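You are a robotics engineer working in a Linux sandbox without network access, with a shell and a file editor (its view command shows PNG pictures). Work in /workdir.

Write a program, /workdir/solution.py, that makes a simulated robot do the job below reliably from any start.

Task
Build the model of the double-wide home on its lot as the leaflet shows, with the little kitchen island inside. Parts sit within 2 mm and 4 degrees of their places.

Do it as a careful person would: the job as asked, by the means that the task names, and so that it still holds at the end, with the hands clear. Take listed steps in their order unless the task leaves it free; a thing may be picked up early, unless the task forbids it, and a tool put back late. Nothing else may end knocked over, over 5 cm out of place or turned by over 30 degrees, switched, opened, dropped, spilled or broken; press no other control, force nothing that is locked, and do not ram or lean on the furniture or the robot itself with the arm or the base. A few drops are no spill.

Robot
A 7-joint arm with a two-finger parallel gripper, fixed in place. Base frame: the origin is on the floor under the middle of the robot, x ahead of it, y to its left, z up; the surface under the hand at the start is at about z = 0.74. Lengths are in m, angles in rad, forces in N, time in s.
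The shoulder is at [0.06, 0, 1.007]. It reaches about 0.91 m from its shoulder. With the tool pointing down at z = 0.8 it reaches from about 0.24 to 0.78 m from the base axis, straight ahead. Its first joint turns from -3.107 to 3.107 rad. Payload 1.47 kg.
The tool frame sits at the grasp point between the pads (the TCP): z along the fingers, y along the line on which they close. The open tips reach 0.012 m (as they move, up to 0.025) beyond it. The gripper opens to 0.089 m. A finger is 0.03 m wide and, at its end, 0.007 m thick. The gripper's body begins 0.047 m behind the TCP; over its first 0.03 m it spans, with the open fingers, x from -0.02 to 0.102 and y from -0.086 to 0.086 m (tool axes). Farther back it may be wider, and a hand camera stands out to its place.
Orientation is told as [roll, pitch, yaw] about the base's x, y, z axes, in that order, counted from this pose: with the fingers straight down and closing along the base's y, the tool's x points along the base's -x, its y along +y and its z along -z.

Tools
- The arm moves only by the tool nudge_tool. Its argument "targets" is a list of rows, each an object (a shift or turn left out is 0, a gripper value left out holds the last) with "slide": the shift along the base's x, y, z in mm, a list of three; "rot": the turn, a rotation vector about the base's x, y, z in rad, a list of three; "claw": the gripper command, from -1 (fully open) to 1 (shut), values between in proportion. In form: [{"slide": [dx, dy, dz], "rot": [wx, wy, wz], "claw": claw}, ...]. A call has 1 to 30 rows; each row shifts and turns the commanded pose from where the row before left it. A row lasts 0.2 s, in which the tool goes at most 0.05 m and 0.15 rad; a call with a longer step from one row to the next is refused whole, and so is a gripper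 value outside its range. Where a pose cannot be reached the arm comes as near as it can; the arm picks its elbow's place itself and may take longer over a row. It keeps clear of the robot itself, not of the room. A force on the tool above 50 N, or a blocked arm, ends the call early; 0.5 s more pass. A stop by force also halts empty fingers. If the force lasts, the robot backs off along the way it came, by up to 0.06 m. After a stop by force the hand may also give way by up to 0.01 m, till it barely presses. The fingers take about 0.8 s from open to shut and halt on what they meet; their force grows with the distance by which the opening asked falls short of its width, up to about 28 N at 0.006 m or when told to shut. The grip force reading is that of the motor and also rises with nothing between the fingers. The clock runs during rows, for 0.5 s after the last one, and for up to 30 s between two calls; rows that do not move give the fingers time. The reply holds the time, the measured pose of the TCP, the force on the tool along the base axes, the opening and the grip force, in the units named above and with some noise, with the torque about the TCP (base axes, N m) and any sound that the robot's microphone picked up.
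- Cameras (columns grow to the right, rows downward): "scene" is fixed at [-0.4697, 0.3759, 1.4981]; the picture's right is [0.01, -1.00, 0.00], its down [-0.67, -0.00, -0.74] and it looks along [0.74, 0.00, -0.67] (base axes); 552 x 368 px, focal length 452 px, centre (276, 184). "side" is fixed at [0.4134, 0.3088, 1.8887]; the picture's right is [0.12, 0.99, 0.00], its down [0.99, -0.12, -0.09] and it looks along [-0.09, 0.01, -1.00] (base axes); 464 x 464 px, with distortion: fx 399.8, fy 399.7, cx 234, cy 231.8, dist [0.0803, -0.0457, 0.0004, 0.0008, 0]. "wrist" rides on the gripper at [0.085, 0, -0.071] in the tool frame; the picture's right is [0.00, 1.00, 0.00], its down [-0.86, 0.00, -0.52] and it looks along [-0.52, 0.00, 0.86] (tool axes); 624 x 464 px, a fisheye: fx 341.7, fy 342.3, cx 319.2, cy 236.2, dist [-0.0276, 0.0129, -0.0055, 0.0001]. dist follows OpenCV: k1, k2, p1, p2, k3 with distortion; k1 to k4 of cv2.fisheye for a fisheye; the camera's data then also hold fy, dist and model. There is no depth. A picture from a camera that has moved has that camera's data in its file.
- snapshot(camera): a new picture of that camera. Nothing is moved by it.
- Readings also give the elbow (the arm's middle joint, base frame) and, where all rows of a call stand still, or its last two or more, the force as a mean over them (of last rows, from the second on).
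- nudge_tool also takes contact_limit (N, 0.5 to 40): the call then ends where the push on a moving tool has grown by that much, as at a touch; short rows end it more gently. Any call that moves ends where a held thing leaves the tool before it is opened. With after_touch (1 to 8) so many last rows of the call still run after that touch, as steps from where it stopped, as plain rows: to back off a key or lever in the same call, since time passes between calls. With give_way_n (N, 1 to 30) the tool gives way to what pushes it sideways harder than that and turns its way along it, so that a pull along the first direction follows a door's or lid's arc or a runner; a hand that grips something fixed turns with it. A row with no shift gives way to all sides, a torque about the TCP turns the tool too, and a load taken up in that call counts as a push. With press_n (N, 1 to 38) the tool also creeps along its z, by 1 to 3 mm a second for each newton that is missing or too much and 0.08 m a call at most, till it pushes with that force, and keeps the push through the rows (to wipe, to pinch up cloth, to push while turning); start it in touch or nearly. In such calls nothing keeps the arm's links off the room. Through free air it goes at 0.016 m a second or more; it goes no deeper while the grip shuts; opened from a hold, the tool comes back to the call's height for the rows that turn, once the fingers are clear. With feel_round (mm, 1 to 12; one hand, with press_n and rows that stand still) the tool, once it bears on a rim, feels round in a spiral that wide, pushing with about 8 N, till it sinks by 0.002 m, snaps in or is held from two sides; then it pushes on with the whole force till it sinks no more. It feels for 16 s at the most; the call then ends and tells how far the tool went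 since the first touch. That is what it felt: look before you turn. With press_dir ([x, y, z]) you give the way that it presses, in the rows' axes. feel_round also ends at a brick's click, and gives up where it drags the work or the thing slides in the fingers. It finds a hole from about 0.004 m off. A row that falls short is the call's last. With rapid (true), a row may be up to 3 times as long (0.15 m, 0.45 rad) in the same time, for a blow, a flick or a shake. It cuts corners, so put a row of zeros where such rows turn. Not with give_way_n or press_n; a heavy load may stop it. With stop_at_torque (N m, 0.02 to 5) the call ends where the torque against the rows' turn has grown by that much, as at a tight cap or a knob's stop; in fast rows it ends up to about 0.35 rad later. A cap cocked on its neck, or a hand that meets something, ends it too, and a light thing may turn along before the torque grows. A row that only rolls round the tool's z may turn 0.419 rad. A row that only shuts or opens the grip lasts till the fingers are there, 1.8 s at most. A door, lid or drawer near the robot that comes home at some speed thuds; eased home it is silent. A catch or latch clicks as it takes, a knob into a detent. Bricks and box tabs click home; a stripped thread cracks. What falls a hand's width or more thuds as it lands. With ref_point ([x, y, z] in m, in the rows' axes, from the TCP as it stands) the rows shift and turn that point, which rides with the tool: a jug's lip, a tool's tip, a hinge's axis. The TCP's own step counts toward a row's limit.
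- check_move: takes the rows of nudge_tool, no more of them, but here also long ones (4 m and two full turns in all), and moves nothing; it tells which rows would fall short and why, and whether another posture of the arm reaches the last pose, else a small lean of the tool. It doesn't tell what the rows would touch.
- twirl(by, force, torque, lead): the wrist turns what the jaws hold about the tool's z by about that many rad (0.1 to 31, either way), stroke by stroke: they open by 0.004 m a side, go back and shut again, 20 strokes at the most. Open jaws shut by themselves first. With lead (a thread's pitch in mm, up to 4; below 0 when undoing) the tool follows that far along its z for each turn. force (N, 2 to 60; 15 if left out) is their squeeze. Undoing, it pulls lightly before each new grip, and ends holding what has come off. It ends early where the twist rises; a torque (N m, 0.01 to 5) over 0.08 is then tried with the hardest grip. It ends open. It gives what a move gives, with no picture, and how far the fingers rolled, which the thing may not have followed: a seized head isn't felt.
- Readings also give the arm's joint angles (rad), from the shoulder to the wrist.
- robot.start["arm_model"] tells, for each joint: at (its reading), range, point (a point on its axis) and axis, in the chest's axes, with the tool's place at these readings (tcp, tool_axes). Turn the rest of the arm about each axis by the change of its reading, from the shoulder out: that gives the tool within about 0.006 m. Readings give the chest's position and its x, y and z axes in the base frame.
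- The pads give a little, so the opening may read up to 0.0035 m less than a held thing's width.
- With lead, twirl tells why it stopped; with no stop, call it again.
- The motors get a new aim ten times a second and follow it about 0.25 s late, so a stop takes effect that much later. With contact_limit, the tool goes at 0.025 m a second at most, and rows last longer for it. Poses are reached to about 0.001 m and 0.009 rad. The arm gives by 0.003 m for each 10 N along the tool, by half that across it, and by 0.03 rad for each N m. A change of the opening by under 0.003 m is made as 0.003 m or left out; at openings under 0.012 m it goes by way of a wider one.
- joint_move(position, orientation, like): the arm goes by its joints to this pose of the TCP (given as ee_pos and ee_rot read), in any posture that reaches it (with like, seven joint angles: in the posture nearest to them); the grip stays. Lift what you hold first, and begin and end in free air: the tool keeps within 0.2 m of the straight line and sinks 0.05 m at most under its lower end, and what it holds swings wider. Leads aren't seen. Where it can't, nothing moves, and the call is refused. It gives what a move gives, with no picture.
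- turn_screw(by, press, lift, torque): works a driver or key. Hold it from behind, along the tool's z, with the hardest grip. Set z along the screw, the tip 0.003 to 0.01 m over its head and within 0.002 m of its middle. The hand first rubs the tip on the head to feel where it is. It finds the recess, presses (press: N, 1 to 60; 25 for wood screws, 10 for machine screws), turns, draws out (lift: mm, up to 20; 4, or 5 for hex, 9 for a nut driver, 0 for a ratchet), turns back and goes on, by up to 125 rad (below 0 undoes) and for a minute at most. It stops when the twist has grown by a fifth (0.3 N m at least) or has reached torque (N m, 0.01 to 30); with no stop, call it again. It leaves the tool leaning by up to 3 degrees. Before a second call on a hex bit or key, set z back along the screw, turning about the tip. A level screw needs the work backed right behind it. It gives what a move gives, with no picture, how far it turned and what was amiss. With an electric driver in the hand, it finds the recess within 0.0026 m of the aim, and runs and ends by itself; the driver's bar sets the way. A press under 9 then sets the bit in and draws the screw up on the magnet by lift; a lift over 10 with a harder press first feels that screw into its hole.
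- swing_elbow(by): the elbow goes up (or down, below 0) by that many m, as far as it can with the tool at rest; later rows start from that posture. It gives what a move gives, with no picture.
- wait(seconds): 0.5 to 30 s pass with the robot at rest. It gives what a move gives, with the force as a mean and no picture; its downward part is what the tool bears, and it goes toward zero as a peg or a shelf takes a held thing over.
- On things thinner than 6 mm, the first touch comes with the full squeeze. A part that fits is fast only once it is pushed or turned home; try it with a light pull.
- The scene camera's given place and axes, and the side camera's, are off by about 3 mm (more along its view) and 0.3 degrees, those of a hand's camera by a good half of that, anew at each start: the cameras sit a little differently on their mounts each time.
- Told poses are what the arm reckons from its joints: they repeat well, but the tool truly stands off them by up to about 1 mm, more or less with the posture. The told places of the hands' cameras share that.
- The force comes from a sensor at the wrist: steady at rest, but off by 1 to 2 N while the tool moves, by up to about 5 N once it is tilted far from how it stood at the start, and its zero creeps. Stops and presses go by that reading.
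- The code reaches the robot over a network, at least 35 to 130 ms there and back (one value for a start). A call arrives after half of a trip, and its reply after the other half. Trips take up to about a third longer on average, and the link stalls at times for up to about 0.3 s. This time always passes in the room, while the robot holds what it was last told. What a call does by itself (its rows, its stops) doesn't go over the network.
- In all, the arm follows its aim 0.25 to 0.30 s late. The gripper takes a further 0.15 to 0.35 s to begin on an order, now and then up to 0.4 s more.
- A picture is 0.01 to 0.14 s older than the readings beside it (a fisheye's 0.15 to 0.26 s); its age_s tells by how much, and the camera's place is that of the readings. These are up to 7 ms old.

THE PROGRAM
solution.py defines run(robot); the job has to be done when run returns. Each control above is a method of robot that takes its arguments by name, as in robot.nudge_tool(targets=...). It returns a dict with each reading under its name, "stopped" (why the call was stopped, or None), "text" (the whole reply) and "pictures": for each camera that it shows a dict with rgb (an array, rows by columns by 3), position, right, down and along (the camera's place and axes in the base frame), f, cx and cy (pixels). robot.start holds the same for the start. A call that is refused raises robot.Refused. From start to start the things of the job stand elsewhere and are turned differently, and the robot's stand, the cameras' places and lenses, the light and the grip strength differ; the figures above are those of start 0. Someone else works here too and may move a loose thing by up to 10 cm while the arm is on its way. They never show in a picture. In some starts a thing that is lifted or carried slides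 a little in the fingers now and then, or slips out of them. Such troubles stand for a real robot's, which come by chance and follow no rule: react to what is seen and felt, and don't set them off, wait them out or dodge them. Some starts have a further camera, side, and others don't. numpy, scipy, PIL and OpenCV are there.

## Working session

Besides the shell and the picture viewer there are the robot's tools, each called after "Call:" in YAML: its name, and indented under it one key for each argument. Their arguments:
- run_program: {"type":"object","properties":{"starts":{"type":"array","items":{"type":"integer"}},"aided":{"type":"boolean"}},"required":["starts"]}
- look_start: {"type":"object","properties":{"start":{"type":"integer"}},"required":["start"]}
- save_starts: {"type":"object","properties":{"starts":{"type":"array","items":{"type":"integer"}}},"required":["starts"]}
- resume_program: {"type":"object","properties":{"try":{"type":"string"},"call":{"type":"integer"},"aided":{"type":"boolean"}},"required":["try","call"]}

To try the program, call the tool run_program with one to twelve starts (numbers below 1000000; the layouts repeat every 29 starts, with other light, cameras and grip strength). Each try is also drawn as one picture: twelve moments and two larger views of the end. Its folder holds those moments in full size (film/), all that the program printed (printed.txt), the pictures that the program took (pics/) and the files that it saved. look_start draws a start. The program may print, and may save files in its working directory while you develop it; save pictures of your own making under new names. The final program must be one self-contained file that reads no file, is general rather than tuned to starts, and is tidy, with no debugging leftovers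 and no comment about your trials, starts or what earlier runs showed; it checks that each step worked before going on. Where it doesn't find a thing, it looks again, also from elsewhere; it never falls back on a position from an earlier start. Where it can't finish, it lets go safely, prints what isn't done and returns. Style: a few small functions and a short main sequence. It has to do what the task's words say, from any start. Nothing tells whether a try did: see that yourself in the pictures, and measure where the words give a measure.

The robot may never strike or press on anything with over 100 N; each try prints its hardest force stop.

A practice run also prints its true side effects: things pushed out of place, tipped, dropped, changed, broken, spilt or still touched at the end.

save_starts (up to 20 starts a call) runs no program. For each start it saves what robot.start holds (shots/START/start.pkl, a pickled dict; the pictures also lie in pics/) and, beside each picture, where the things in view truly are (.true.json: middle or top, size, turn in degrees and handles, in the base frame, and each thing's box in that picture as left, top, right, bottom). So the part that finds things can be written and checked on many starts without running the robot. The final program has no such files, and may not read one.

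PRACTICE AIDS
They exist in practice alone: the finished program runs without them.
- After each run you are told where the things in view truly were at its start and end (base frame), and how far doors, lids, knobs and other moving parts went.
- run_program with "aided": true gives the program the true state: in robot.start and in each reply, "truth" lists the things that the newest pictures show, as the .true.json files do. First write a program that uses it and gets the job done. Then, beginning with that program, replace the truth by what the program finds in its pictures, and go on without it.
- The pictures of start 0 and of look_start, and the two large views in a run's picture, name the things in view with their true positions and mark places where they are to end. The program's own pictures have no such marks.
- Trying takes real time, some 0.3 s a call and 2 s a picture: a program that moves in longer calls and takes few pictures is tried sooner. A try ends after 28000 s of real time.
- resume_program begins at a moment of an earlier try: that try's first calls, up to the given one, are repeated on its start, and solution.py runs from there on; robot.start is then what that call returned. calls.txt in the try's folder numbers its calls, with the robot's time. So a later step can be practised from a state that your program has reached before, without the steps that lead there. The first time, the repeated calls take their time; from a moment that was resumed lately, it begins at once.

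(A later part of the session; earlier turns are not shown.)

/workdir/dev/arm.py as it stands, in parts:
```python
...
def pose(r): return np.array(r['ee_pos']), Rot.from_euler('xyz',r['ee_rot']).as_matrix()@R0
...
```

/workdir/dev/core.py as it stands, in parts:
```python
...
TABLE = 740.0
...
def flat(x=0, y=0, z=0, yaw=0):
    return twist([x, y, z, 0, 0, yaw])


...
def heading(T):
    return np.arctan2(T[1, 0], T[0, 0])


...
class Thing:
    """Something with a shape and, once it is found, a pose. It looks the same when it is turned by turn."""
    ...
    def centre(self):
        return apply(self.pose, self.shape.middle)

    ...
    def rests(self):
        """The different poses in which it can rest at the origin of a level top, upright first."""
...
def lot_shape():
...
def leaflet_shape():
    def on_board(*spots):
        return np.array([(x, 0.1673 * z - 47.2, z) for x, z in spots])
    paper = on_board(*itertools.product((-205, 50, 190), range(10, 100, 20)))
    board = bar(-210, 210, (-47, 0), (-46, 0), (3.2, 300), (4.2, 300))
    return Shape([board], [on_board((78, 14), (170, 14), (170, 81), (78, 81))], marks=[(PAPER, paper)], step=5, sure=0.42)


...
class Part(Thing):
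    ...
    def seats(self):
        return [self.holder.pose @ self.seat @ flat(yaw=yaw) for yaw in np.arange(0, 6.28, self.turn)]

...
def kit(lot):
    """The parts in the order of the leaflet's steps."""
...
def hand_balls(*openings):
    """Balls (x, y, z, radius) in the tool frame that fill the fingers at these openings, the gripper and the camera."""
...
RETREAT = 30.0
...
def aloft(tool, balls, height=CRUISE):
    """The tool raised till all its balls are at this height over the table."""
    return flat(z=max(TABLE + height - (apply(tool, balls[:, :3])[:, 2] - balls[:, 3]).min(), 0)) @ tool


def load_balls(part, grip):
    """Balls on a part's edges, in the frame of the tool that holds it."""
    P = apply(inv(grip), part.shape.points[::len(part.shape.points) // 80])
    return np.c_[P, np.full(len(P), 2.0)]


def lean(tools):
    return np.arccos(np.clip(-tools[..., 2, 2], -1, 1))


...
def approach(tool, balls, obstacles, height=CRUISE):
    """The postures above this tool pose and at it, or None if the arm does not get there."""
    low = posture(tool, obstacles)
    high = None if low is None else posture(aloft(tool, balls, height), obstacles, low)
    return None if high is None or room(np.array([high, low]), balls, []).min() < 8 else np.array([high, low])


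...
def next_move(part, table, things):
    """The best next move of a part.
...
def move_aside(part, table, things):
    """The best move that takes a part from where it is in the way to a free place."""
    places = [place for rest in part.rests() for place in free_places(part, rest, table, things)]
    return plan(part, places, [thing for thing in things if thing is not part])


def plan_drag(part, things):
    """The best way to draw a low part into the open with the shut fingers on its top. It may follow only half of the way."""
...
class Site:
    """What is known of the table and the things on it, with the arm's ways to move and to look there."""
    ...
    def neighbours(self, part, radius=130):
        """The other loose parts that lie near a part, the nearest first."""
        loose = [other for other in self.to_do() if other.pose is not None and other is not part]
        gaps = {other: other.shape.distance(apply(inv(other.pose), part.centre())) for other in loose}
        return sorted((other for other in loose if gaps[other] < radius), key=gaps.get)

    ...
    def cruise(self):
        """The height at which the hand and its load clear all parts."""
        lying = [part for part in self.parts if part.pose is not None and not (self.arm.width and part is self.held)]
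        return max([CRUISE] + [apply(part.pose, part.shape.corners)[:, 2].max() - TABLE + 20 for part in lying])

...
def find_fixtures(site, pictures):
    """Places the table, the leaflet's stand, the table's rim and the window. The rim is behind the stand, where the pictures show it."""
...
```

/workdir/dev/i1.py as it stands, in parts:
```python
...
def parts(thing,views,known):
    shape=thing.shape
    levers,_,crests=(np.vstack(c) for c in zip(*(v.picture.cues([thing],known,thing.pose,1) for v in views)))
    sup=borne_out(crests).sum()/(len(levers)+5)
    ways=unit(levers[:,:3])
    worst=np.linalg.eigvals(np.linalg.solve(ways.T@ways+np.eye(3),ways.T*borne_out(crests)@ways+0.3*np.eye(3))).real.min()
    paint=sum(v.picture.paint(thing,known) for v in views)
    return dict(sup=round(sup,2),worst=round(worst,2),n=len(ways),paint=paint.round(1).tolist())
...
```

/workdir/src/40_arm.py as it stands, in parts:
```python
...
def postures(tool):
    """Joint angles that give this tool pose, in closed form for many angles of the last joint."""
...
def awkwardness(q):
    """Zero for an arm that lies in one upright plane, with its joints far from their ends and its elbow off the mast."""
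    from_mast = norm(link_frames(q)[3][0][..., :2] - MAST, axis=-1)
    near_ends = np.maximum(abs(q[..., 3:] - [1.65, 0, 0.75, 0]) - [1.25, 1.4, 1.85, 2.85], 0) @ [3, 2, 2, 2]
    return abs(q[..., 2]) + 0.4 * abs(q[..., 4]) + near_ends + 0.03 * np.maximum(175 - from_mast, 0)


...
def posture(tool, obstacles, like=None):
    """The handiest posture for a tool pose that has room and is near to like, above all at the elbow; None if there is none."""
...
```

```bash
cd /workdir; sed -n 805,925p solution.py; sed -n 180,418p solution.py
```

```text
# ---------------------------------------------------------------- the arm

SHOULDER = np.array([60.0, 0.0, 1007.0])
LINKS = [(0, 0, 0), (-90, 0, 0), (90, 0, 293), (90, 52.5, 0), (90, 77.5, 342.5), (90, 0, 0), (-90, 76, 247)]
JOINT_LOW = np.array([-3.0, -1.98, -3.0, 0.0, -3.0, -1.6, -3.0])
JOINT_HIGH = np.array([3.0, 2.0, 3.0, 3.11, 3.0, 3.05, 3.0])
DOWN = np.diag([-1.0, 1.0, -1.0, 1.0])
WIDEST = 88.8
MAST = np.array([-100.0, 170.0])
POLE = obstacle(np.eye(4), lathe(*MAST, (TABLE, 62), (1700, 62)))
COLUMN = obstacle(np.eye(4), lathe(*SHOULDER[:2], (TABLE, 72), (1060, 72)))


def about(axis, angle):
    """Rotation matrices about x (0) or z (2), for one angle or many."""
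    c, s = np.cos(angle), np.sin(angle)
    o, l = 0 * c, 0 * c + 1
    rows = [l, o, o, o, c, -s, o, s, c] if axis == 0 else [c, -s, o, s, c, o, o, o, l]
    return np.stack(rows, -1).reshape(*np.shape(angle), 3, 3)


def link_frames(q):
    """Origin and axes of each link, the tool last, for one posture or many."""
    p, R, frames = SHOULDER, np.eye(3), []
    for i, (turn, a, d) in enumerate(LINKS):
        p = p + R[..., 0] * a
        R = R @ about(0, np.radians(turn)) @ about(2, np.pi - q[..., i] if i == 3 else q[..., i])
        p = p + R[..., 2] * d
        frames.append((p, R))
    return frames


def tool_at(q):
    return frame(*link_frames(q)[6])


def postures(tool):
    """Joint angles that give this tool pose, in closed form for many angles of the last joint."""
    q7 = np.tile(np.linspace(-2.99, 2.99, 300), 2)
    square = about(0, np.pi / 2)
    R6 = tool[:3, :3] @ about(2, -q7) @ square
    v = np.einsum('nji,nj->ni', R6, SHOULDER - tool[:3, 3] + 247 * tool[:3, 2] + 76 * R6[:, :, 0])
    upper, fore = np.hypot(52.5, 293), np.hypot(77.5, 342.5)
    with np.errstate(invalid='ignore'):
        q4 = np.arccos((upper ** 2 + fore ** 2 - (v * v).sum(1)) / (2 * upper * fore))
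        q4 -= np.arctan2(52.5, 293) + np.arctan2(77.5, 342.5)
        v5 = (about(2, -q4) @ [-52.5, -293, 0] - [77.5, -342.5, 0]) @ square
        q6 = np.arcsin(v5[:, 2] / np.hypot(v[:, 0], v[:, 1]))
    q6 = np.r_[q6[:300], np.pi - q6[300:]] - np.arctan2(v[:, 1], v[:, 0])
    R56 = square @ about(2, q6)
    u = np.einsum('nij,nj->ni', R56, v)
    q5 = np.arctan2(v5[:, 1], v5[:, 0]) - np.arctan2(u[:, 1], u[:, 0])
    R3 = R6 @ np.swapaxes(square @ about(2, q4) @ square @ about(2, q5) @ R56, 1, 2)
    q1, q3 = np.arctan2(R3[:, 1, 2], R3[:, 0, 2]), np.arctan2(R3[:, 2, 1], -R3[:, 2, 0])
    q2 = np.arccos(np.clip(R3[:, 2, 2], -1, 1))
    q = np.vstack([np.stack([q1 + k * np.pi, q2 * (1 - 2 * k), q3 + k * np.pi, np.pi - q4, q5, q6, q7], 1) for k in (0, 1)])
    in_line = abs(q[:, 1]) < 0.03  # The first and third joints then turn about the same axis.
    q[in_line, :3] = np.stack([q[:, 0] + q[:, 2], q[:, 1] * np.cos(q[:, 2]), 0 * q[:, 2]], 1)[in_line]
    q = (q + np.pi) % (2 * np.pi) - np.pi
    return q[((q > JOINT_LOW) & (q < JOINT_HIGH)).all(1)]


def awkwardness(q):
    """Zero for an arm that lies in one upright plane, with its joints far from their ends and its elbow off the mast."""
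    from_mast = norm(link_frames(q)[3][0][..., :2] - MAST, axis=-1)
    near_ends = np.maximum(abs(q[..., 3:] - [1.65, 0, 0.75, 0]) - [1.25, 1.4, 1.85, 2.85], 0) @ [3, 2, 2, 2]
    return abs(q[..., 2]) + 0.4 * abs(q[..., 4]) + near_ends + 0.03 * np.maximum(175 - from_mast, 0)


def tip(opening):
    """How far the finger tips reach beyond the tool frame."""
    return np.sqrt(55 ** 2 - (opening / 2 - 9) ** 2) - 29.9


def hand_balls(*openings):
    """Balls (x, y, z, radius) in the tool frame that fill the fingers at these openings, the gripper and the camera."""
    side = [(0, 24, -102, 34), (0, 12, -135, 40)] + [(x, y, -59, 12) for x in (-8, 8) for y in (8, 26)]
    for opening in openings:
        half, end = opening / 2, tip(opening)
        side += [(x, half + r, end - up, r) for up, r in ((3, 3.5), (9, 4.4), (17, 5.2), (26, 6.2), (36, 7.2))
                 for x in np.linspace(r - 15.5, 15.5 - r, 5)]
        side += [(x, half + 12, end - 48, 12) for x in (-7, 7)] + [(0, half + 17, end - 66, 19), (0, half + 29, end - 64, 13)]
    middle = [(88, 0, -76, 20), (55, 0, -92, 16), (-44, 0, -108, 28), (0, 0, -180, 45), (0, 0, -240, 55)]
    return np.vstack([side, np.array(side) * [1, -1, 1, 1], middle])


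def hand_shape(opening):
    """What may hide things from the wrist camera, in the tool frame."""
    y, z = opening / 2, tip(opening)
    solids = [box(-38, 38, -52, 52, -150, -62)]
    for side in (1, -1):
        solids.append(bar(-16, 16, (y + 3, z), (y + 8, z), (y + 3, z - 42), (y + 20, z - 42)) * [1, side, 1])
        solids.append(bar(-19, 19, (y + 3, z - 36), (y + 20, z - 36), (y + 36, z - 58), (y + 30, z - 72),
                          (10, -90), (10, -70)) * [1, side, 1])
    return [Solid(corners) for corners in solids]


def forearm_room(q, obstacles):
    """How far the forearm keeps from the obstacles in each posture."""
    frames = link_frames(q)
    (elbow, _), (wrist, _) = frames[3], frames[5]
    return clearance(elbow[:, None] + (wrist - elbow)[:, None] * np.linspace(0, 1, 6)[:, None], 72, obstacles)


def room(q, balls, obstacles):
    """For each posture, how far the forearm and these balls at the tool keep from the robot's stand and from each obstacle."""
    p, R = link_frames(q)[6]
    hand, radii = p[:, None] + balls[:, :3] @ np.swapaxes(R, 1, 2), balls[:, 3]
    gaps = [np.minimum(clearance(hand, radii, [one]), forearm_room(q, [one])) for one in (POLE, *obstacles)]
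    return np.stack([clearance(hand, radii, [COLUMN]), *gaps], 1)


def posture(tool, obstacles, like=None):
    """The handiest posture for a tool pose that has room and is near to like, above all at the elbow; None if there is none."""
    q = postures(tool)
    cost = awkwardness(q)
    if like is not None:
        cost += 2 * (abs(q - like).max(1, initial=0) - 0.7).clip(0) + 2.5 * abs(q - like)[:, 2]
    q, cost = q[cost < 3], cost[cost < 3]
        a, b = (unit(eye - self.points) * self.faces).sum(-1)
        seen = np.where(self.round, a * b < 0, (np.maximum(a, b) > 0.05) | self.hollow)
        seen[seen] = ~self.hides(self.points[seen], eye)
        return seen


class Thing:
    """Something with a shape and, once it is found, a pose. It looks the same when it is turned by turn."""

    def __init__(self, name, shape, pose=None, turn=2 * np.pi):
        self.name, self.shape, self.pose, self.turn = name, shape, pose, turn

    def at(self, pose):
        twin = copy.copy(self)
        twin.pose = pose
        return twin

    def centre(self):
        return apply(self.pose, self.shape.middle)

    def angle(self, a, b):
        """By about how much two poses of it are turned against each other."""
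        return min(norm((a @ flat(yaw=yaw) - b)[:3, :3]) for yaw in np.arange(0, 6.28, self.turn)) / 2 ** 0.5

    def rests(self):
        """The different poses in which it can rest at the origin of a level top, upright first."""
        corners, middle = self.shape.corners, self.shape.middle
        hull = Solid(corners).planes
        heights = -hull @ np.r_[middle, 1]
        stable = ((middle + heights[:, None] * hull[:, :3]) @ hull[:, :3].T + hull[:, 3] > -0.001).sum(1) == 1
        rests, turns = [np.eye(4)], [flat(yaw=yaw) for yaw in np.arange(0, 6.28, self.turn)]
        for height, down in sorted(zip(heights[stable], hull[stable, :3].tolist())):
            R = Rotation.align_vectors([[0, 0, -1], [1, 0, 0]], [down, [1, 0.1, 0]], [1e6, 1])[0].as_matrix()
            rest = frame([0, 0, height], R) @ frame(-middle)
            as_upright = np.allclose(np.sort(apply(rest, corners)[:, 2]), np.sort(corners[:, 2]), atol=0.01)
            if not as_upright and all((other @ turn)[2, :3] @ down > -0.96 for other in rests for turn in turns):
                rests.append(rest)
        return rests


def obstacle(pose, *solids):
    return Thing('obstacle', Shape(solids, step=500), pose)


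def clearance(centres, radii, things, enough=15.0):
    """How far each set of balls keeps from the things, up to enough."""
    Q = np.ascontiguousarray(centres.reshape(-1, 3).T)
    radii = np.broadcast_to(radii, centres.shape[:-1]).ravel()
    gap = np.full(len(radii), enough)
    for thing in things:
        back = inv(thing.pose)
        P = back[:3, :3] @ Q + back[:3, 3:]
        near = np.maximum(thing.shape.low[:, None] - P, P - thing.shape.high[:, None]).max(0) < radii + gap
        if near.any():
            gap[near] = np.minimum(gap[near], thing.shape.distance(P[:, near].T) - radii[near])
    return gap.reshape(centres.shape[:-1]).min(-1)


def intrusion(thing, others):
    """How deep a thing would stand in the others."""
    return -clearance(apply(thing.pose, np.vstack([thing.shape.points, *(solid.middle for solid in thing.shape.solids)])), 0, others)


# ---------------------------------------------------------------- the kit
# A part's frame has its origin in the middle of its underside and x along its length.
# A tint is the logarithm of red / green, blue / green and brightness, against the lot's concrete, and how loosely that holds.

PAPER, GRASS, BLACK, SLATE = (0, 0, 0.2, 1.3), (-0.3, -0.45, -0.35, 1), (0, 0.06, -1.2, 1.2), (-0.02, 0.09, -0.6, 1)
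GREY, CREAM, SAND, BRICK = (-0.03, 0.03, 0, 1.5), (0.02, -0.07, -0.1, 1.5), (0.05, -0.14, 0.3, 1), (0.62, -0.11, -0.5, 1)
PINE, TEAL, LEAF, STONE = (-0.29, -0.07, -0.8, 1), (-0.19, 0.06, -0.45, 1.1), (-0.55, -0.6, -0.95, 1), (-0.03, 0.03, 0, 1)
RED, OAK, TAUPE, MAROON = (0.8, 0.03, -0.6, 1.3), (0.16, -0.18, -0.15, 1.3), (0.1, -0.06, -0.15, 1.5), (0.45, -0.07, -1.3, 1.6)


def peg(x, y, z0, z1, r):
    return lathe(x, y, (z0, r), (z1 - 0.45 * r, r), (z1, 0.55 * r))


def lot_shape():
    pegs = [peg(x, y, 11, 30, 2.9) for x in (-70, 70) for y in (12.25, 67.5)] + [peg(-106, -65.6, 11, 19.5, 2.9)]
    pegs += [peg(x + side * apart, y, 11, 19.2, 2.0) for side in (-1, 1)
             for x, apart, y in ((30, 12, -36.6), (30, 9, -64.1), (-45.3, 13, -85.75))]
    concrete = outline(11.75, (103.2, 97.8), (-103.2, 97.8), (-103.2, -19), (-1.85, -19), (-1.85, -59.7), (14, -59.7),
                       (14, -106.7), (46, -106.7), (46, -59.7), (61.85, -59.7), (61.85, -19), (103.2, -19))
    driveway = outline(11.75, (111, -106.7), (141, -106.7), (141, 59), (111, 59))
    lawn = outline(11.3, *itertools.product((-135, -105, -75, -45, -15, 75, 100), (-35, -98)))
    return Shape([block(144.3, 106.7, 0, 11.2)] + pegs, [concrete, driveway], marks=[(GRASS, lawn)], step=3, sure=0.34)


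def leaflet_shape():
    def on_board(*spots):
        return np.array([(x, 0.1673 * z - 47.2, z) for x, z in spots])
    paper = on_board(*itertools.product((-205, 50, 190), range(10, 100, 20)))
    board = bar(-210, 210, (-47, 0), (-46, 0), (3.2, 300), (4.2, 300))
    return Shape([board], [on_board((78, 14), (170, 14), (170, 81), (78, 81))], marks=[(PAPER, paper)], step=5, sure=0.42)


def rim_shape():
    """The raised back edge of the table."""
    return Shape([bar(-550, 550, (0, 0), (4.8, 10), (13.5, 10), (13.5, 0))], step=5)


def chassis_shape():
    rails = [box(-98, 98, 18 * side, 23 * side, 0, 12) for side in (-1, 1)]
    bars = [box(x0, x1, -18, 18, 0, 12) for x0, x1 in ((-98, -94), (-78, -62), (-6, 6), (62, 78), (94, 98))]
    return Shape(rails + bars, [ring(x, 0, 12, 3.35) for x in (-70, 70)], (BLACK, -1))


def panel(x, half, y, z0, z1):
    """An upright outline that faces -y."""
    return np.array([(x - half, y, z0), (x + half, y, z0), (x + half, y, z1), (x - half, y, z1)])


def section_shape(tint, doorway, fittings, windows, doors=()):
    """The doorway, from one x to another, is in the marriage wall at +y. The windows and doors are drawn on the wall opposite."""
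    drawn = [panel(x, 10.7, -27.6, 14.3, 30.5) for x in windows] + [panel(x, 6, -27.6, 9.3, 33.3) for x in doors]
    walls = [box(-100, 100, -27.4, -24.4, 5, 40), box(-100, doorway[0], 24.4, 27.4, 5, 40),
             box(doorway[1], 100, 24.4, 27.4, 5, 40)]
    walls += [box(x0, x1, -24.4, 24.4, 5, top) for x0, x1, top in ((-100, -97, 40), (-2, 2, 33), (97, 100, 40))]
    return Shape([block(100, 27.4, 0, 5)] + walls + fittings, drawn + [ring(x, 0, 5, 3.35) for x in (-70, 70)], (tint, 6))


def roof_shape(tint, x, y, top, outlines=()):
    """The high edge is at +y, and the cooler or chimney measures 2x by 2y."""
    plug = np.vstack([block(96.5, 24, 3.3, 6), block(94.3, 21.8, 0, 0)])
    slope = bar(-101, 101, (-31, 6), (-31, 9.8), (21.5, 22.8), (21.5, 6))
    gables = [bar(101 * side, 104 * side, (-31, 6), (-31, 9.8), (27.5, 24.2), (27.5, 6)) for side in (-1, 1)]
    solids = [plug, slope, box(-101, 101, 21.5, 27.5, 6, 8), box(-x, x, -6 - y, y - 6, 12, top)] + gables
    return Shape(solids, outlines, (SLATE, -1, 24), [(tint, outline(top, *itertools.product((-5.3, 5.3), (-11, -6, -1))))])


def ridge_shape():
    keel = bar(-100.3, 100.3, (-5.6, 14.3), (5.6, 14.3), (-5.6, 3), (5.6, 3), (-3.4, 0), (3.4, 0))
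    cap = bar(-100.3, 100.3, (-9, 14.3), (9, 14.3), (-9, 22), (9, 22), (-3, 24.4), (3, 24.4))
    return Shape([keel, cap], coat=(PINE, -1))


def island_shape():
    solids = [block(16.95, 5.95, 0, 11.5), block(17.95, 6.45, 11.5, 13)]
    holes = [ring(x, 0, 0, 2.2)[::-1] for x in (-10, 10)]
    return Shape(solids, holes, (MAROON, -1, 11), [(TAUPE, stripe(-14, 14, 0, 13))], step=1)


def stairway_shape():
    steps = [box(-15, 15, y0, y1, 0, top) for y0, y1, top in ((0.1, 11.9, 12), (-5.9, 0.1, 8), (-11.9, -5.9, 4))]
    holes = [ring(x, 5.1, 12, 2.5) for x in (-9, 9)] + [ring(x, 5.1, 0, 2.5)[::-1] for x in (-9, 9)]
    return Shape(steps, holes, (STONE, -1), step=1.5)


def porch_shape():
    holes = [(x, y) for x in (-24, 24) for y in (-12, 12)] + [(-12, 0), (12, 0)]
    return Shape([block(28.9, 19.95, 0, 16)], [ring(x, y, 16, 2.4) for x, y in holes], (OAK, -1), step=1.5)


def canopy_shape():
    posts = [lathe(x, y, (0, 1.25), (1, 2.1), (47.5, 2.1)) for x in (-24, 24) for y in (-12, 12)]
    return Shape([block(27.7, 15.25, 47.5, 56)] + posts, coat=(TEAL, 48), step=1.5, sure=0.3)


def sign_shape():
    label = panel(0, 20.2, -2.8, 10.3, 27.4)
    solids = [block(21, 7, 0, 8.5), block(21, 2.8, 8.5, 36)]
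    return Shape(solids, [label, label * [-1, -1, 1]], (RED, -1, 10, 28), step=1.5)


def tree_shape():
    crown = lathe(0, 0, (23.4, 16), (26, 18.5), (49, 18.5), (65, 12.8), (71, 7.5), (77.6, 0.7))
    solids = [lathe(0, 0, (0, 16), (9.7, 15.1)), lathe(0, 0, (9.7, 4.5), (23.4, 4.5)), crown]
    return Shape(solids, coat=(LEAF, 24), sure=0.2)


class Part(Thing):
    """A part of the kit, which has its seat (x, y, z, yaw) on its holder and sinks into it by depth.

    Each hold is a place between the pads, the line on which they close and the width there. The spare holds
    are for a part that has tumbled. The part comes down aside in the lot's y and is aimed from the height hover.
    """

    def __init__(self, name, shape, holder, seat, depth, holds, spare, aside=0.0, turn=2 * np.pi, hover=None):
        super().__init__(name, shape, None, turn)
        self.holder, self.seat, self.depth, self.hover, self.aside = holder, flat(*seat), depth, hover or depth + 10, aside
        self.holds, self.shunned = [(*hold, 0.0) for hold in holds] + [(*hold, 2.5) for hold in spare], []
        self.small = shape.high[0] < 25

    def seats(self):
        return [self.holder.pose @ self.seat @ flat(yaw=yaw) for yaw in np.arange(0, 6.28, self.turn)]

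    def seated(self):
        """Whether it is in its seat, on a holder that is in its own."""
        if self.pose is None or self.holder.pose is None or isinstance(self.holder, Part) and not self.holder.seated():
            return False
        return min(self.offset(seat) for seat in self.seats()) < 2.6

    def offset(self, pose):
        """How far its corners, or the ends of its axis if it is round, are from where they would be in this pose."""
        return norm(apply(self.pose - pose, self.shape.corners * (1 if self.turn > 1 else [0, 0, 1])), axis=1).max()


def kit(lot):
    """The parts in the order of the leaflet's steps."""
    half, (X, Y, Z), chassis = np.pi, np.eye(3), chassis_shape()
    by_crossbar = [((0, 0, 8), X, 12)], [((0, 0, 6), Y, 46), ((0, 18, 6), Z, 12), ((0, -18, 6), Z, 12)]
    by_partition = [((0, 0, 27), X, 4)], [((0, 0, 20), Y, 54.8), ((0, 18, 20), Z, 40), ((0, -18, 20), Z, 40)]
    by_eaves = (0, -1.75, 9), Y, 58.5
    grey = Part('grey section', section_shape(GREY, (12, 75), [box(4, 60, -24.4, -15.4, 5, 17.1)], (-70, -25, 25, 70)),
                lot, (0, 67.5, 24, half), 6, *by_partition)
    cream = Part('cream section', section_shape(CREAM, (-75, -12), [peg(x, 0, 5, 10, 1.8) for x in (-50, -30)], (-75, -35, 75), [30]),
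                 lot, (0, 12.25, 24), 6, *by_partition, -4)
    flue = outline(36, (-4, -10), (4, -10), (4, -2), (-4, -2))
    porch = Part('porch', porch_shape(), lot, (30, -36.6, 12), 7.2,
                 [((0, 0, 9), X, 57.8), ((0, 0, 9), Y, 40)], [((0, 0, 8), Z, 16)], -6, half)
    return [
        Part('back chassis', chassis, lot, (0, 67.5, 12), 18, *by_crossbar, turn=half),
        Part('front chassis', chassis, lot, (0, 12.25, 12), 18, *by_crossbar, turn=half),
        grey,
        cream,
        Part('island', island_shape(), cream, (-40, 0, 5), 5,
             [((0, 0, 8), X, 35.9), ((0, 0, 8), Y, 12.9)], [((0, 0, 6.5), Z, 13)], turn=half, hover=40),
        Part('chimney roof', roof_shape(BRICK, 7, 7, 36, [flue]), grey, (0, 0, 34), 6,
             [((0, -6, 29), X, 14)], [by_eaves, ((0, -6, 18), Z, 36)]),
        Part('cooler roof', roof_shape(SAND, 9, 8, 31), cream, (0, 0, 34), 6,
             [((0, -6, 27), X, 18)], [by_eaves, ((0, -6, 15.5), Z, 31)], -4),
        Part('ridge cap', ridge_shape(), lot, (0, 39.9, 66.3), 14,
             [((x, 0, 20), Y, 18) for x in (-22, 22)], [((x, 0, 12.2), Z, 24.4) for x in (-22, 22)], turn=half),
        porch,
        Part('stairway', stairway_shape(), lot, (30, -69.2, 12), 7.2,
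             [((0, 2, 7), X, 30), ((0, 0, 4), Y, 23.8)], [((0, 5, 6), Z, 12)], -4),
        Part('canopy', canopy_shape(), porch, (0, 0, 0), 16,
             [((0, 0, 52), X, 55.4), ((0, 0, 52), Y, 30.6)], [((0, 0, 51.75), Z, 8.5)], -4, half),
        Part('sign', sign_shape(), lot, (-45.3, -85.75, 12), 7.2,
             [((0, 0, 24), X, 42), ((0, 0, 28), Y, 5.6)], [((0, 0, 6), X, 42), ((0, 0, 18), Z, 36)], turn=half),
        Part('tree', tree_shape(), lot, (-106, -65.6, 12), 7.5,
             [((0, 0, 38), axis, 36.4) for axis in ring(0, 0, 0, 1, 12)[:6]], [], turn=half / 6),
    ]


# ---------------------------------------------------------------- seeing

NUDGES = [twist(1e-4 * axis) for axis in np.eye(6)]
```

View /workdir/runs/046_start3126/film.png

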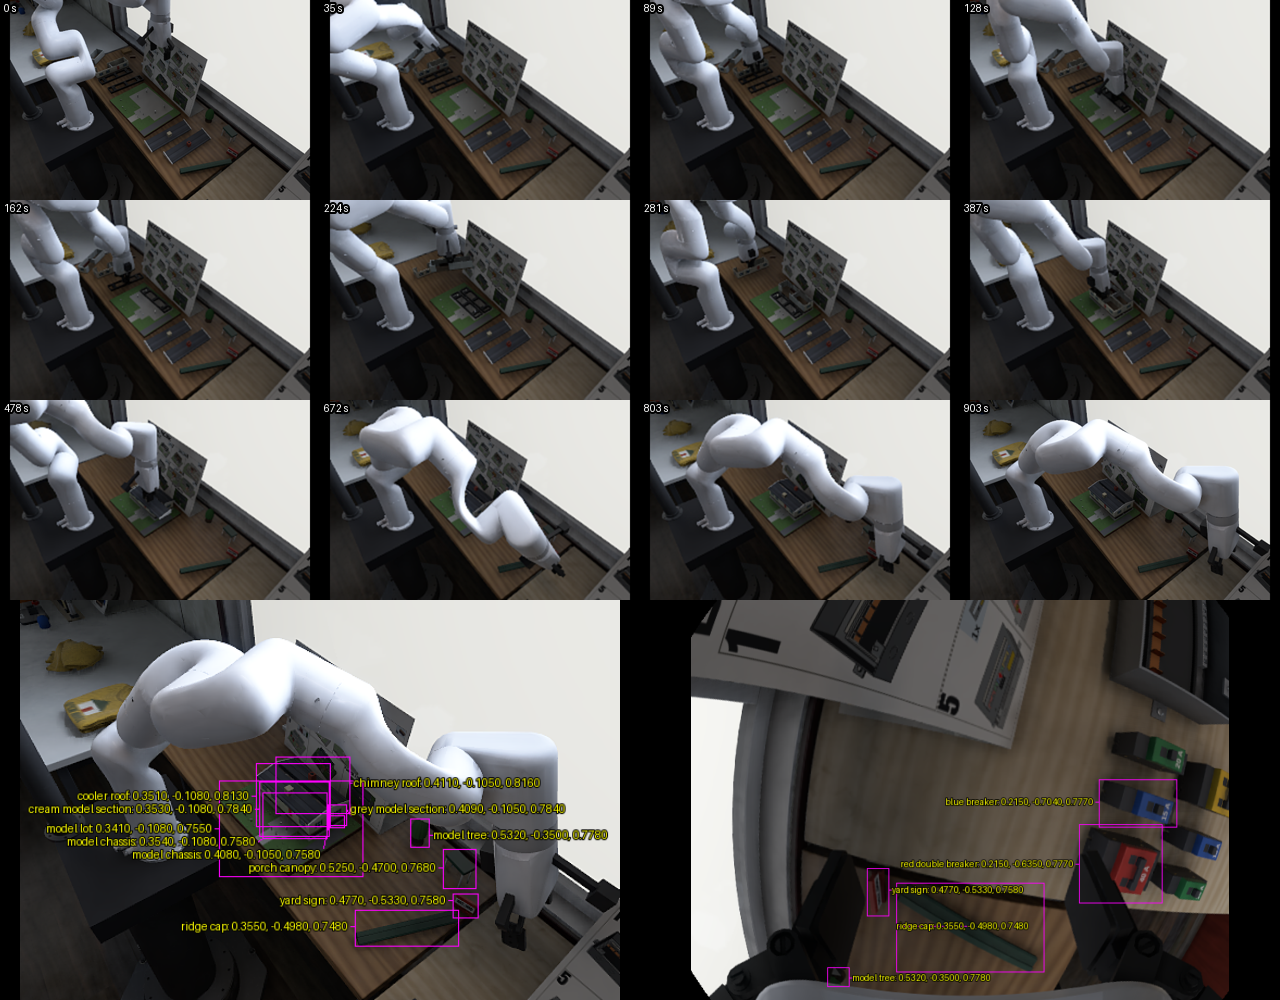

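```bash
cd /workdir; cat dev/build.py dev/ed.py; ls dev/src_v6 ; ls -d src dev/src* parts 2>/dev/null; ls; sed -n 375,432p runs/046_start3126/calls.txt | awk '{print $1,$2,$4}' | tr '\n' ';'; cat dev/w_log.py; cat dev/t48.py
```

```text
import glob,sys
src='\n\n'.join(open(f).read() for f in sorted(glob.glob('/workdir/src/*.py')))
open('/workdir/dev/core.py','w').write(src)
if len(sys.argv)>1:
    open('/workdir/solution.py','w').write(src+('' if sys.argv[1]=='final' else '\n\n'+open('/workdir/dev/'+sys.argv[1]).read()))
def sub(f,a,b,n=1):
    f='/workdir/src/'+[x for x in sorted(__import__('os').listdir('/workdir/src')) if x.startswith(f)][0]
    s=open(f).read(); assert s.count(a)==n,(f,a,s.count(a)); open(f,'w').write(s.replace(a,b))
00_head.py
10_geometry.py
20_kit.py
30_vision.py
35_find.py
40_arm.py
50_plan.py
60_site.py
70_job.py
dev/src_v1
dev/src_v2
dev/src_v3
dev/src_v4
dev/src_v5
dev/src_v6
src
dev
pics
runs
shots
solution.py
src
start0
view
375 536.9 nudge_tool;376 538.9 joint_move;377 540.7 joint_move;378 541.8 wait;379 541.9 snapshot;380 542.0 snapshot;381 543.7 joint_move;382 544.9 wait;383 544.9 snapshot;384 547.1 joint_move;385 549.0 joint_move;386 550.1 wait;387 550.2 snapshot;388 550.3 snapshot;389 566.5 joint_move;390 568.8 joint_move;391 569.9 wait;392 570.1 snapshot;393 570.2 snapshot;394 570.3 snapshot;395 570.4 snapshot;396 570.6 snapshot;397 570.7 snapshot;398 572.4 joint_move;399 573.5 wait;400 573.6 snapshot;401 573.7 snapshot;402 573.9 snapshot;403 574.0 snapshot;404 576.1 joint_move;405 578.1 joint_move;406 579.3 wait;407 579.4 snapshot;408 579.5 snapshot;409 579.6 snapshot;410 579.7 snapshot;411 579.9 snapshot;412 580.0 snapshot;413 605.8 nudge_tool;414 607.4 nudge_tool;415 609.9 joint_move;416 612.2 joint_move;417 613.4 wait;418 613.4 snapshot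;419 613.5 snapshot;420 613.7 snapshot;421 615.5 joint_move;422 616.6 wait;423 616.7 snapshot;424 618.8 joint_move;425 620.7 joint_move;426 621.9 wait;427 622.0 snapshot;428 622.1 snapshot;429 634.4 nudge_tool;430 636.1 nudge_tool;431 638.5 joint_move;432 640.9 joint_move;# ---- development logging wrapper
import pickle as _pk, time as _tm, sys as _sys
np.set_printoptions(precision=2,suppress=True,linewidth=170)
_NAME={'back chassis':'model chassis','front chassis':'model chassis','grey section':'grey model section','cream section':'cream model section','island':'model island','porch':'model porch','stairway':'model stairway','canopy':'porch canopy','sign':'yard sign','tree':'model tree','lot':'model lot','leaflet':'model leaflet'}
_G=dict(n=0,t=0,site=None,truth=None,reply=None,pic=-1)
_out=open('trace.txt','w')
def _by(k=2): return _sys._getframe(k).f_code.co_name
def _p(*a): print(f"[{_G['n']} t{_G['t']:.0f} c{_tm.process_time():.0f}]",*a,file=_out,flush=True)
class _Robot:
    def __init__(s,r): s.r=r; s.start=r.start; s.Refused=r.Refused
    def __getattr__(s,k):
        f=getattr(s.r,k)
        def g(**kw):
            try: r=f(**kw)
            except s.r.Refused as e: _p('REFUSED',k,str(e)[:200]); raise
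            _G['n']+=1; _G['t']=r.get('time',_G['t']); _G['reply']=r
            if r.get('truth'): _G['truth']=r['truth']
            if k=='nudge_tool':
                rows=kw['targets']; sh=np.sum([x.get('slide',[0,0,0]) for x in rows],0)
                if r['stopped'] or 'claw' in rows[0] or 'feel_round' in kw or _by(4)=='drag': _p('   nudge',sh,np.round(rows[0].get('claw',0),2),'->',1000*np.array(r['ee_pos']),'F',np.array(r['wrist_force']),'op',round(1000*r['opening'],1),(r['stopped'] or '').replace('; the commanded pose is now the measured one',''),*[l[32:] for l in r['text'].split('\n') if l.startswith('the tool went')])
            elif r.get('stopped'): _p('  ',k,r['stopped'])
            t=r.get('text','')
            for line in t.split('\n'):
                if any(w in line.lower() for w in('sound','heard','thud','click','microphone')): _p('   ',line[:150])
            return r
        return g
def _terr(th):
    c=[t for t in _G['truth'] or [] if t['name']==_NAME.get(th.name,th.name)]
    if not c or th.pose is None: return ''
    mid=apply(th.pose,(th.shape.low+th.shape.high)/2); t=min(c,key=lambda t:norm(1000*np.array(t['centre'])-mid))
    per=np.degrees(th.turn); return f"truth-est {(1000*np.array(t['centre'])-mid).round(1)} yaw {(t['yaw']-np.degrees(heading(th.pose))+per/2)%per-per/2:.1f} tilt {t['tilt']}/{np.degrees(np.arccos(th.pose[2,2].clip(-1,1))):.0f}"
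_look=Site.look
def look(self,*a):
    p=_look(self,*a); _G['pic']+=1; _G['site']=self
    _pk.dump(dict(cam={**_G['reply']['pictures']['wrist'],'rgb':p.image.astype(np.float16)},tool=p.tool,opening=self.arm.opening,q=self.arm.q,correction=self.correction,white=p.white,truth=_G['truth'],poses={t.name:t.pose for t in self.things()},built=[t.name for t in self.built()],held=self.arm.width and self.held.name,grip=self.grip,table=self.table,by=_by()),open(f"look{_G['pic']:03d}.pkl",'wb'))
    x=''
    if self.arm.width and _G['truth']:
        th=self.held; c=[t for t in _G['truth'] if t['name']==_NAME.get(th.name,th.name)]
        if c:
            mid=apply(th.pose,(th.shape.low+th.shape.high)/2); t=min(c,key=lambda t:norm(1000*np.array(t['centre'])-mid)); x=f"INHAND {(apply(inv(p.tool),1000*np.array(t['centre']))-apply(inv(_G['grip0']),(th.shape.low+th.shape.high)/2)).round(1)} tilt {t['tilt']}"
    _p(f"look {_G['pic']}",_by(),x); return p
Site.look=look
_fit=fit
def fit(things,pictures,slack,others,pivot):
    r=_fit(things,pictures,slack,others,pivot); by=_by()
    if by not in('judge',):
        d=untwist(inv(pivot)@r[1]@pivot); _p(f'   fit:{by} {things[0].name}+{len(things)-1} {r[0]:.2f} sh{pictures[0].share(things[0],others):.2f}',d[:3].round(1),(1000*d[3:]).round(),_terr(things[0].at(r[1]@things[0].pose)))
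    return r
_best=best_sighting
def best_sighting(site,part,*a):
    r=_best(site,part,*a); _p(f'   SIGHT {part.name} {r[0]:.2f}',_terr(part.at(r[1]))); return r
_identify=identify
def identify(things,*a,**k):
    r=_identify(things,*a,**k)
    for t in things: _p('   identify',t.name,'-' if t.pose is None else t.pose[:3,3].round(),_terr(t))
    return r
_plan=plan
def plan(part,*a,**k):
    r=_plan(part,*a,**k)
    if _by()=='next_move': _p('PLAN',part.name,f'{r.cost:.1f}','' if r.grip is None else f'w{r.width} at {r.grip[:3,3].round(1)} lean {np.degrees(lean(part.pose@r.reach)):.0f}/{np.degrees(lean(r.goal@r.grip)):.0f} skew {np.degrees(untwist(r.reach@inv(r.grip))[3:]).round()} head {np.degrees(heading(r.grip)):.0f} to {r.goal[2,:3].round(1)} {r.goal[:3,3].round()}')
    return r
_cal=calibrate
def calibrate(*a): X=_cal(*a); v=untwist(X); _p('CALIB',v[:3],1000*v[3:]); return X
_init=Failed.__init__
def _finit(self,*a): _init(self,*a); _p('FAILED',*a)
Failed.__init__=_finit
_slide=Arm.slide
def slide(self,goal,*a,**k):
    if _by()=='insert' and 'contact_limit' in k: _G['home']=goal[2,3]+2
    _slide(self,goal,*a,**k)
_press=Arm.press
def press(self,f,**k): a=self.tool[:3,3]; _press(self,f,**k); _p(f'   PRESS {f} {k} from {a[2]-_G["home"]:.1f} to {self.tool[2,3]-_G["home"]:.1f}',(self.tool[:3,3]-a)[:2].round(1))
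Arm.press=press
Arm.slide=slide
_pick=pick
def pick(site,*a):
    try: _pick(site,*a); _p('PICKED miss',untwist(inv(a[1].grip)@site.grip)[:3].round(1),'op',site.arm.width-a[1].width)
    finally: _G['grip0']=site.grip
_take=take_stock
def take_stock(site,spot):
    _p('STOCK'); _take(site,spot); _p('STOCKED',[p.name for p in site.to_do()][:1],'missing',[p.name for p in site.parts if p.pose is None])
_run=run
def run(robot):
    _run(_Robot(robot)); _p('END')
_swing=Arm.swing
def swing(self,q):
    a=self.q
    try: _swing(self,q)
    finally:
        if norm(link_frames(q)[3][0]-link_frames(self.q)[3][0])>25: _p('   SWING off',a,q,self.q)
Arm.swing=swing
_pd=plan_drag
def plan_drag(part,things):
    r=_pd(part,things)
    if r.goal is not None: _p('DRAG',f'c{r.cost:.1f} lean {np.degrees(lean(part.pose@r.reach)):.0f}',(inv(_G['site'].table)@part.pose)[:2,3].round(1),(inv(_G['site'].table)@(r.goal-part.pose))[:2,3].round(1))
    return r
import rp,core,sys,glob,pickle
from core import *
core.search=lambda *a:None
for run in('042_start3021','042_start3027'): survey(rp.site_of(run))
site=rp.site_of('042_start3034'); pickle.dump(core.RANDOM,open('/tmp/rng.pkl','wb'))
_s=core.sightings
def sightings(thing,*a):
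    r=_s(thing,*a)
    if thing.name in('lot','leaflet'): print(site.k,thing.name,[(round(float(s),2),rp.show(t)) for s,t in sorted(r,key=lambda x:-x[0])[:3]])
    return r
core.sightings=sightings
survey(site); print(site.white,rp.show(site.lot),rp.show(site.leaflet),untwist(site.correction),[p.name for p in site.parts if p.pose is None])
```

```bash
cd /workdir/dev; export OMP_NUM_THREADS=1 OPENBLAS_NUM_THREADS=1; cp -r ../src src_v7; python3 build.py; ls ../shots | tr '\n' ' ' | cut -c1-300; cat > u1.py <<'EOF'
import core,time,types
from core import *
np.set_printoptions(precision=2,suppress=True,linewidth=170)
def mk(lot,leaf,poses,built):
    s=Site.__new__(Site); s.lot,s.leaflet=Thing('lot',lot_shape()),Thing('leaflet',leaflet_shape()); s.parts=kit(s.lot)
    s.lot.pose=flat(*lot[:2],TABLE,np.radians(lot[2])); s.leaflet.pose=flat(*leaf[:2],TABLE,np.radians(leaf[2]))@flat(y=21.5)
    for p in s.parts[:built]: p.pose=p.seats()[0]
    for p in s.parts[built:]:
        x,y,a=poses[p.name]; p.pose=flat(x,y,TABLE,np.radians(a))
    find_fixtures(s,[]); s.held=None; s.arm=types.SimpleNamespace(width=0,opening=88.)
    return s
if __name__=='__main__':
  s=mk((341,-108,-87),(528,-77,-92),{'ridge cap':(355,-498,-22),'porch':(527,376,176),'stairway':(540,191,91),'canopy':(525,-470,82),'tree':(532,-350,-146),'sign':(477,-533,-77)},7)
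  part=s.parts[7]; base=part.pose
  for r in part.rests()[1:]:
    for flip in (0,np.pi):
        part.pose=base@flat(yaw=flip)@r; print('rest',r[2,:3],part.centre(),heading(part.pose))
        things=s.things()+s.fixtures; t=time.time()
        m=next_move(part,s.table,things); print(' move',m.cost,None if m.goal is None else (np.degrees(lean(part.pose@m.reach)),m.goal[2,:3]),time.time()-t)
        d=plan_drag(part,things); print(' drag',d.cost)
        for name,mm,pp in [('move',m,part),('drag',d,part)]+[(n.name,move_aside(n,s.table,things),n) for n in s.neighbours(part)]:
            if mm.reach is not None:
                back=pp.pose@mm.reach@flat(z=-RETREAT)
                print('  ',name,mm.cost,back[:3,3],back[:3,2],approach(back,hand_balls((mm.width or -10)+10),s.fixtures,s.cruise()) is not None)
EOF
python3 u1.py
```

```text
0 1 10 11 12 13 14 15 16 17 18 19 2 20 21 22 23 24 25 26 27 28 29 3 30 31 32 33 34 35 36 37 38 39 4 5 6 7 8 9 
rest [-0.    0.96  0.29] [ 355.   -498.    748.33] -0.41277699109600313
 move 10.461075168259248 (np.float64(33.97313469166184), array([-1.,  0., -0.])) 10.069016456604004
 drag inf
   move 10.461075168259248 [ 322.53 -465.67  799.6 ] [ 0.36 -0.43 -0.83] True
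   sign 0.6794782799047083 [ 477.   -533.    805.77] [-0. -0. -1.] True
rest [-0.    0.96  0.29] [ 355.   -498.    748.33] 2.72881566249379
 move 11.818253569953054 (np.float64(31.97491612586727), array([-1.,  0., -0.])) 9.947416305541992
 drag inf
   move 11.818253569953054 [ 393.09 -528.11  798.15] [-0.39  0.36 -0.85] False
   sign 0.6794782799047083 [ 477.   -533.    805.77] [-0. -0. -1.] True
rest [ 0.  0. -1.] [ 355.   -498.    751.09] -0.2843037829475904
 move 6.613341567619344 (np.float64(29.999999999999993), array([-1.,  0., -0.])) 9.25316333770752
 drag inf
   move 6.613341567619344 [ 352.04 -497.13  795.85] [ 0.48 -0.14 -0.87] True
   sign 0.7548393431448845 [ 477.   -533.    805.77] [-0. -0. -1.] True
rest [ 0.  0. -1.] [ 355.   -498.    751.09] 2.857288870642203
 move 6.301263726964325 (np.float64(29.999999999999993), array([-1.,  0., -0.])) 8.845757246017456
 drag inf
   move 6.301263726964325 [ 357.96 -498.87  795.85] [-0.48  0.14 -0.87] True
   sign 0.7548393431448834 [ 477.   -533.    805.77] [-0. -0. -1.] True
rest [-0.    0.37 -0.93] [ 355.   -498.    751.41] -0.29139019841924524
 move 10.182057417152837 (np.float64(36.47807480406877), array([-1.,  0., -0.])) 9.046350002288818
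 drag inf
   move 10.182057417152837 [ 334.65 -472.68  797.43] [ 0.39 -0.45 -0.8 ] True
   sign 0.7418300285575826 [ 477.   -533.    801.77] [-0. -0. -1.] True
rest [-0.    0.37 -0.93] [ 355.   -498.    751.41] 2.850202455170548
 move 10.57778117101647 (np.float64(30.476167082349015), array([-1.,  0., -0.])) 8.946944952011108
 drag inf
   move 10.57778117101647 [ 351.03 -505.15  798.18] [-0.43  0.27 -0.86] True
   sign 0.7699215325584636 [ 477.   -533.    805.77] [-0. -0. -1.] True
rest [-1.  0. -0.] [ 355.  -498.   840.3] -0.3839724353277302
 move 4.633012003180201 (np.float64(30.00000000004962), array([0., 0., 1.])) 3.9785327911376953
 drag inf
   move 4.633012003180201 [ 342.92 -527.89  906.55] [ 0.19  0.46 -0.87] False
rest [-1.  0. -0.] [ 355.  -498.   840.3] 2.757620218262063
 move 4.806172510918817 (np.float64(30.00000000004962), array([0., 0., 1.])) 3.560394048690796
 drag inf
   move 4.806172510918817 [ 367.08 -468.11  906.55] [-0.19 -0.46 -0.87] True
```

```bash
cd /workdir; grep -l "ridge cap" runs/*/printed.txt | while read f; do echo "$f: $(grep -h 'ridge\|Not built' $f | sort | uniq -c | tr -s ' ' | tr '\n' ';' | cut -c1-260)"; done; grep -h "PLAN ridge" runs/*/trace.txt | awk '{$1=$2=$3=""; print}' | grep -v "to \[ *-\?0\. *-\?0\. *1\.\]" | head -30
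cd dev; export OMP_NUM_THREADS=1 OPENBLAS_NUM_THREADS=1; cat > u2.py <<'EOF'
from u1 import *
s=mk((341,-108,-87),(528,-77,-92),{'ridge cap':(355,-498,-22),'porch':(527,376,176),'stairway':(540,191,91),'canopy':(525,-470,82),'tree':(532,-350,-146),'sign':(477,-533,-77)},7)
part=s.parts[7]; base=part.pose
part.pose=base@flat(yaw=np.pi)@part.rests()[1]
things=s.things()+s.fixtures
m=next_move(part,s.table,things)
for nm,tool,balls in (('reach',part.pose@m.reach,np.vstack([load_balls(part,m.reach),hand_balls(m.width)])),('back',part.pose@m.reach@flat(z=-RETREAT),hand_balls(m.width+10))):
    low=posture(tool,s.fixtures); print(nm,'low',low,None if low is None else awkwardness(low),awkwardness(postures(tool)).min())
    if low is not None:
        hi=aloft(tool,balls); high=posture(hi,s.fixtures,low); print(' high',high,hi[:3,3],len(postures(hi)),np.sort(awkwardness(postures(hi)))[:2])
print(m.goal, m.width, np.degrees(lean(m.goal@m.grip)))
EOF
python3 u2.py
```

```text
runs/003_start9/printed.txt:  1 [{'name': 'model lot', 'centre': [0.405, 0.047, 0.755], 'size': [0.29, 0.215, 0.03], 'yaw': -90.0, 'tilt': 0, 'foot_top_z': [0.74, 0.77]}, {'name': 'model chassis', 'centre': [0.383, 0.232, 0.746], 'size': [0.196, 0.046, 0.012], 'yaw': 2.0, 'tilt': 0, 'foot
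runs/005_start11/printed.txt:  1 {'stopped': None, 'text': 'would fall short: row 2 (row 2: the arm is stretched; short by 0.663 m and 0.0 rad; no clear posture reaches the last pose from here)', 'would fall short': 'row 2 (row 2: the arm is stretched; short by 0.663 m and 0.0 rad; no clea
runs/007_start24/printed.txt:  1 ridge cap 0 65 0.14; 1 ridge cap 180 5 0.16; 1 ridge cap 225 45 0.14; 1 ridge cap 270 65 0.125; 1 ridge cap 45 45 0.14; 1 ridge cap 90 5 0.16; 1 ridge cap 90 65 0.125;
runs/008_start24/printed.txt:  1 ridge cap None [-0.4 -0.2 -1. ];
runs/009_start14/printed.txt:  1 ridge cap None [ 0. -0.1 0.3];
runs/015_start1/printed.txt:  1 Not done: ['grey section', 'cream section', 'island', 'chimney roof', 'cooler roof', 'ridge cap', 'porch', 'stairway', 'canopy', 'sign', 'tree'];
runs/016_start3/printed.txt:  1 Not done: ['back chassis', 'front chassis', 'grey section', 'cream section', 'island', 'chimney roof', 'cooler roof', 'ridge cap', 'porch', 'stairway', 'canopy', 'sign', 'tree'];
runs/018_start6/printed.txt:  1 ridge cap: it slipped out of the fingers;
runs/018_start7/printed.txt:  1 ridge cap: it does not sit in its place; 1 ridge cap: it slipped out of the fingers;
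runs/018_start8/printed.txt:  1 ridge cap: it slipped out of the fingers;
runs/019_start4/printed.txt:  1 Not done: ['island', 'chimney roof', 'cooler roof', 'ridge cap', 'porch', 'stairway', 'canopy', 'sign', 'tree'];
runs/021_start103/printed.txt:  1 ridge cap: chaos; 1 ridge cap: the ridge cap is not where it was;
runs/025_start121/printed.txt:  1 Not built in: island, chimney roof, cooler roof, ridge cap, porch, stairway, canopy, sign, tree;
runs/028_start131/printed.txt:  1 ridge cap: it is not seen to sit in its seat;
runs/028_start135/printed.txt:  1 Not built in: porch, canopy; 1 ridge cap: it is not seen to sit in its seat;
runs/028_start167/printed.txt:  1 Not built in: island, chimney roof, cooler roof, ridge cap, porch, stairway, canopy, sign, tree;
runs/031_start135/printed.txt:  1 ridge cap: it slipped out of the fingers;
runs/033_start313/printed.txt:  1 Not built in: back chassis, front chassis, grey section, cream section, island, chimney roof, cooler roof, ridge cap, porch, stairway, canopy, sign, tree;
runs/034_start308/printed.txt:  1 ridge cap: it slipped out of the fingers;
runs/034_start313/printed.txt:  1 Not built in: island, chimney roof, cooler roof, ridge cap, porch, stairway, canopy, sign, tree;
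runs/035_start313/printed.txt:  1 ridge cap: it is not seen to sit in its seat;
runs/037_start313/printed.txt:  1 Not built in: chimney roof, cooler roof, ridge cap, porch, stairway, canopy, sign, tree;
runs/038_start1001/printed.txt:  1 ridge cap: it slipped out of the fingers;
runs/038_start1003/printed.txt:  1 Not built in: cream section, island, cooler roof, ridge cap, porch, stairway, canopy, sign, tree;
runs/038_start1015/printed.txt:  3 ridge cap: it slipped out of the fingers;
runs/041_start2014/printed.txt:  1 ridge cap: it slipped out of the fingers;
runs/042_start3030/printed.txt:  1 Not built in: grey section, cream section, island, chimney roof, cooler roof, ridge cap, porch, stairway, canopy, sign, tree;
runs/042_start3034/printed.txt:  1 ridge cap: it is not seen to sit in its seat;
runs/042_start3037/printed.txt:  1 ridge cap: it slipped out of the fingers;
runs/045_start3077/printed.txt:  1 ridge cap: it is not seen to sit in its seat;
runs/046_start3126/printed.txt:  1 Not built in: ridge cap, porch, stairway, canopy, sign, tree; 1 ridge cap: it slipped out of the fingers; 11 ridge cap: the place is out of reach;
   PLAN ridge cap 1.8 w18 at [22. 0. 41.1] pitch 0 head -0
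   PLAN ridge cap 1.9 w18 at [-22. 0. 41.1] pitch 0 head -0
   PLAN ridge cap 1.9 w18 at [22. 0. 41.1] pitch 0 head 180
   PLAN ridge cap 2.0 w18 at [22. 0. 41.1] pitch 0 head 180
   PLAN ridge cap 0.8 w18 at [22. 0. 31.1] pitch 0 head 180
   PLAN ridge cap 1.8 w18 at [-22. 0. 41.1] pitch 0 head -0
   PLAN ridge cap 1.8 w18 at [-22. 0. 41.1] pitch 0 head 180
   PLAN ridge cap 0.8 w18 at [22. 0. 31.1] pitch 0 head 180
   PLAN ridge cap 1.8 w18 at [-22. 0. 41.1] pitch 0 head -0
   PLAN ridge cap inf
   PLAN ridge cap inf
   PLAN ridge cap inf
   PLAN ridge cap 5.8 w18.0 at [10.9 0. -9.5] lean 18/10 head 0 to [-0. -0. -1.] [155. 472. 764.]
   PLAN ridge cap inf
   PLAN ridge cap inf
   PLAN ridge cap 7.4 w18.0 at [-37. 0. -4.3] lean 50/40 head 0 to [-1. -0. 0.] [211. 457. 840.]
   PLAN ridge cap inf
   PLAN ridge cap inf
   PLAN ridge cap 9.7 w18.0 at [-11.8 -0. -10.3] lean 33/60 head 180 to [-1. 0. -0.] [141. 473. 840.]Traceback (most recent call last):
  File "/workdir/dev/u2.py", line 8, in <module>
    low=posture(tool,s.fixtures); print(nm,'low',low,None if low is None else awkwardness(low),awkwardness(postures(tool)).min())
                                                                                               ~~~~~~~~~~~~~~~~~~~~~~~~~~~~~~~^^
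    return umr_minimum(a, axis, None, out, keepdims, initial, where)
ValueError: zero-size array to reduction operation minimum which has no identity
```

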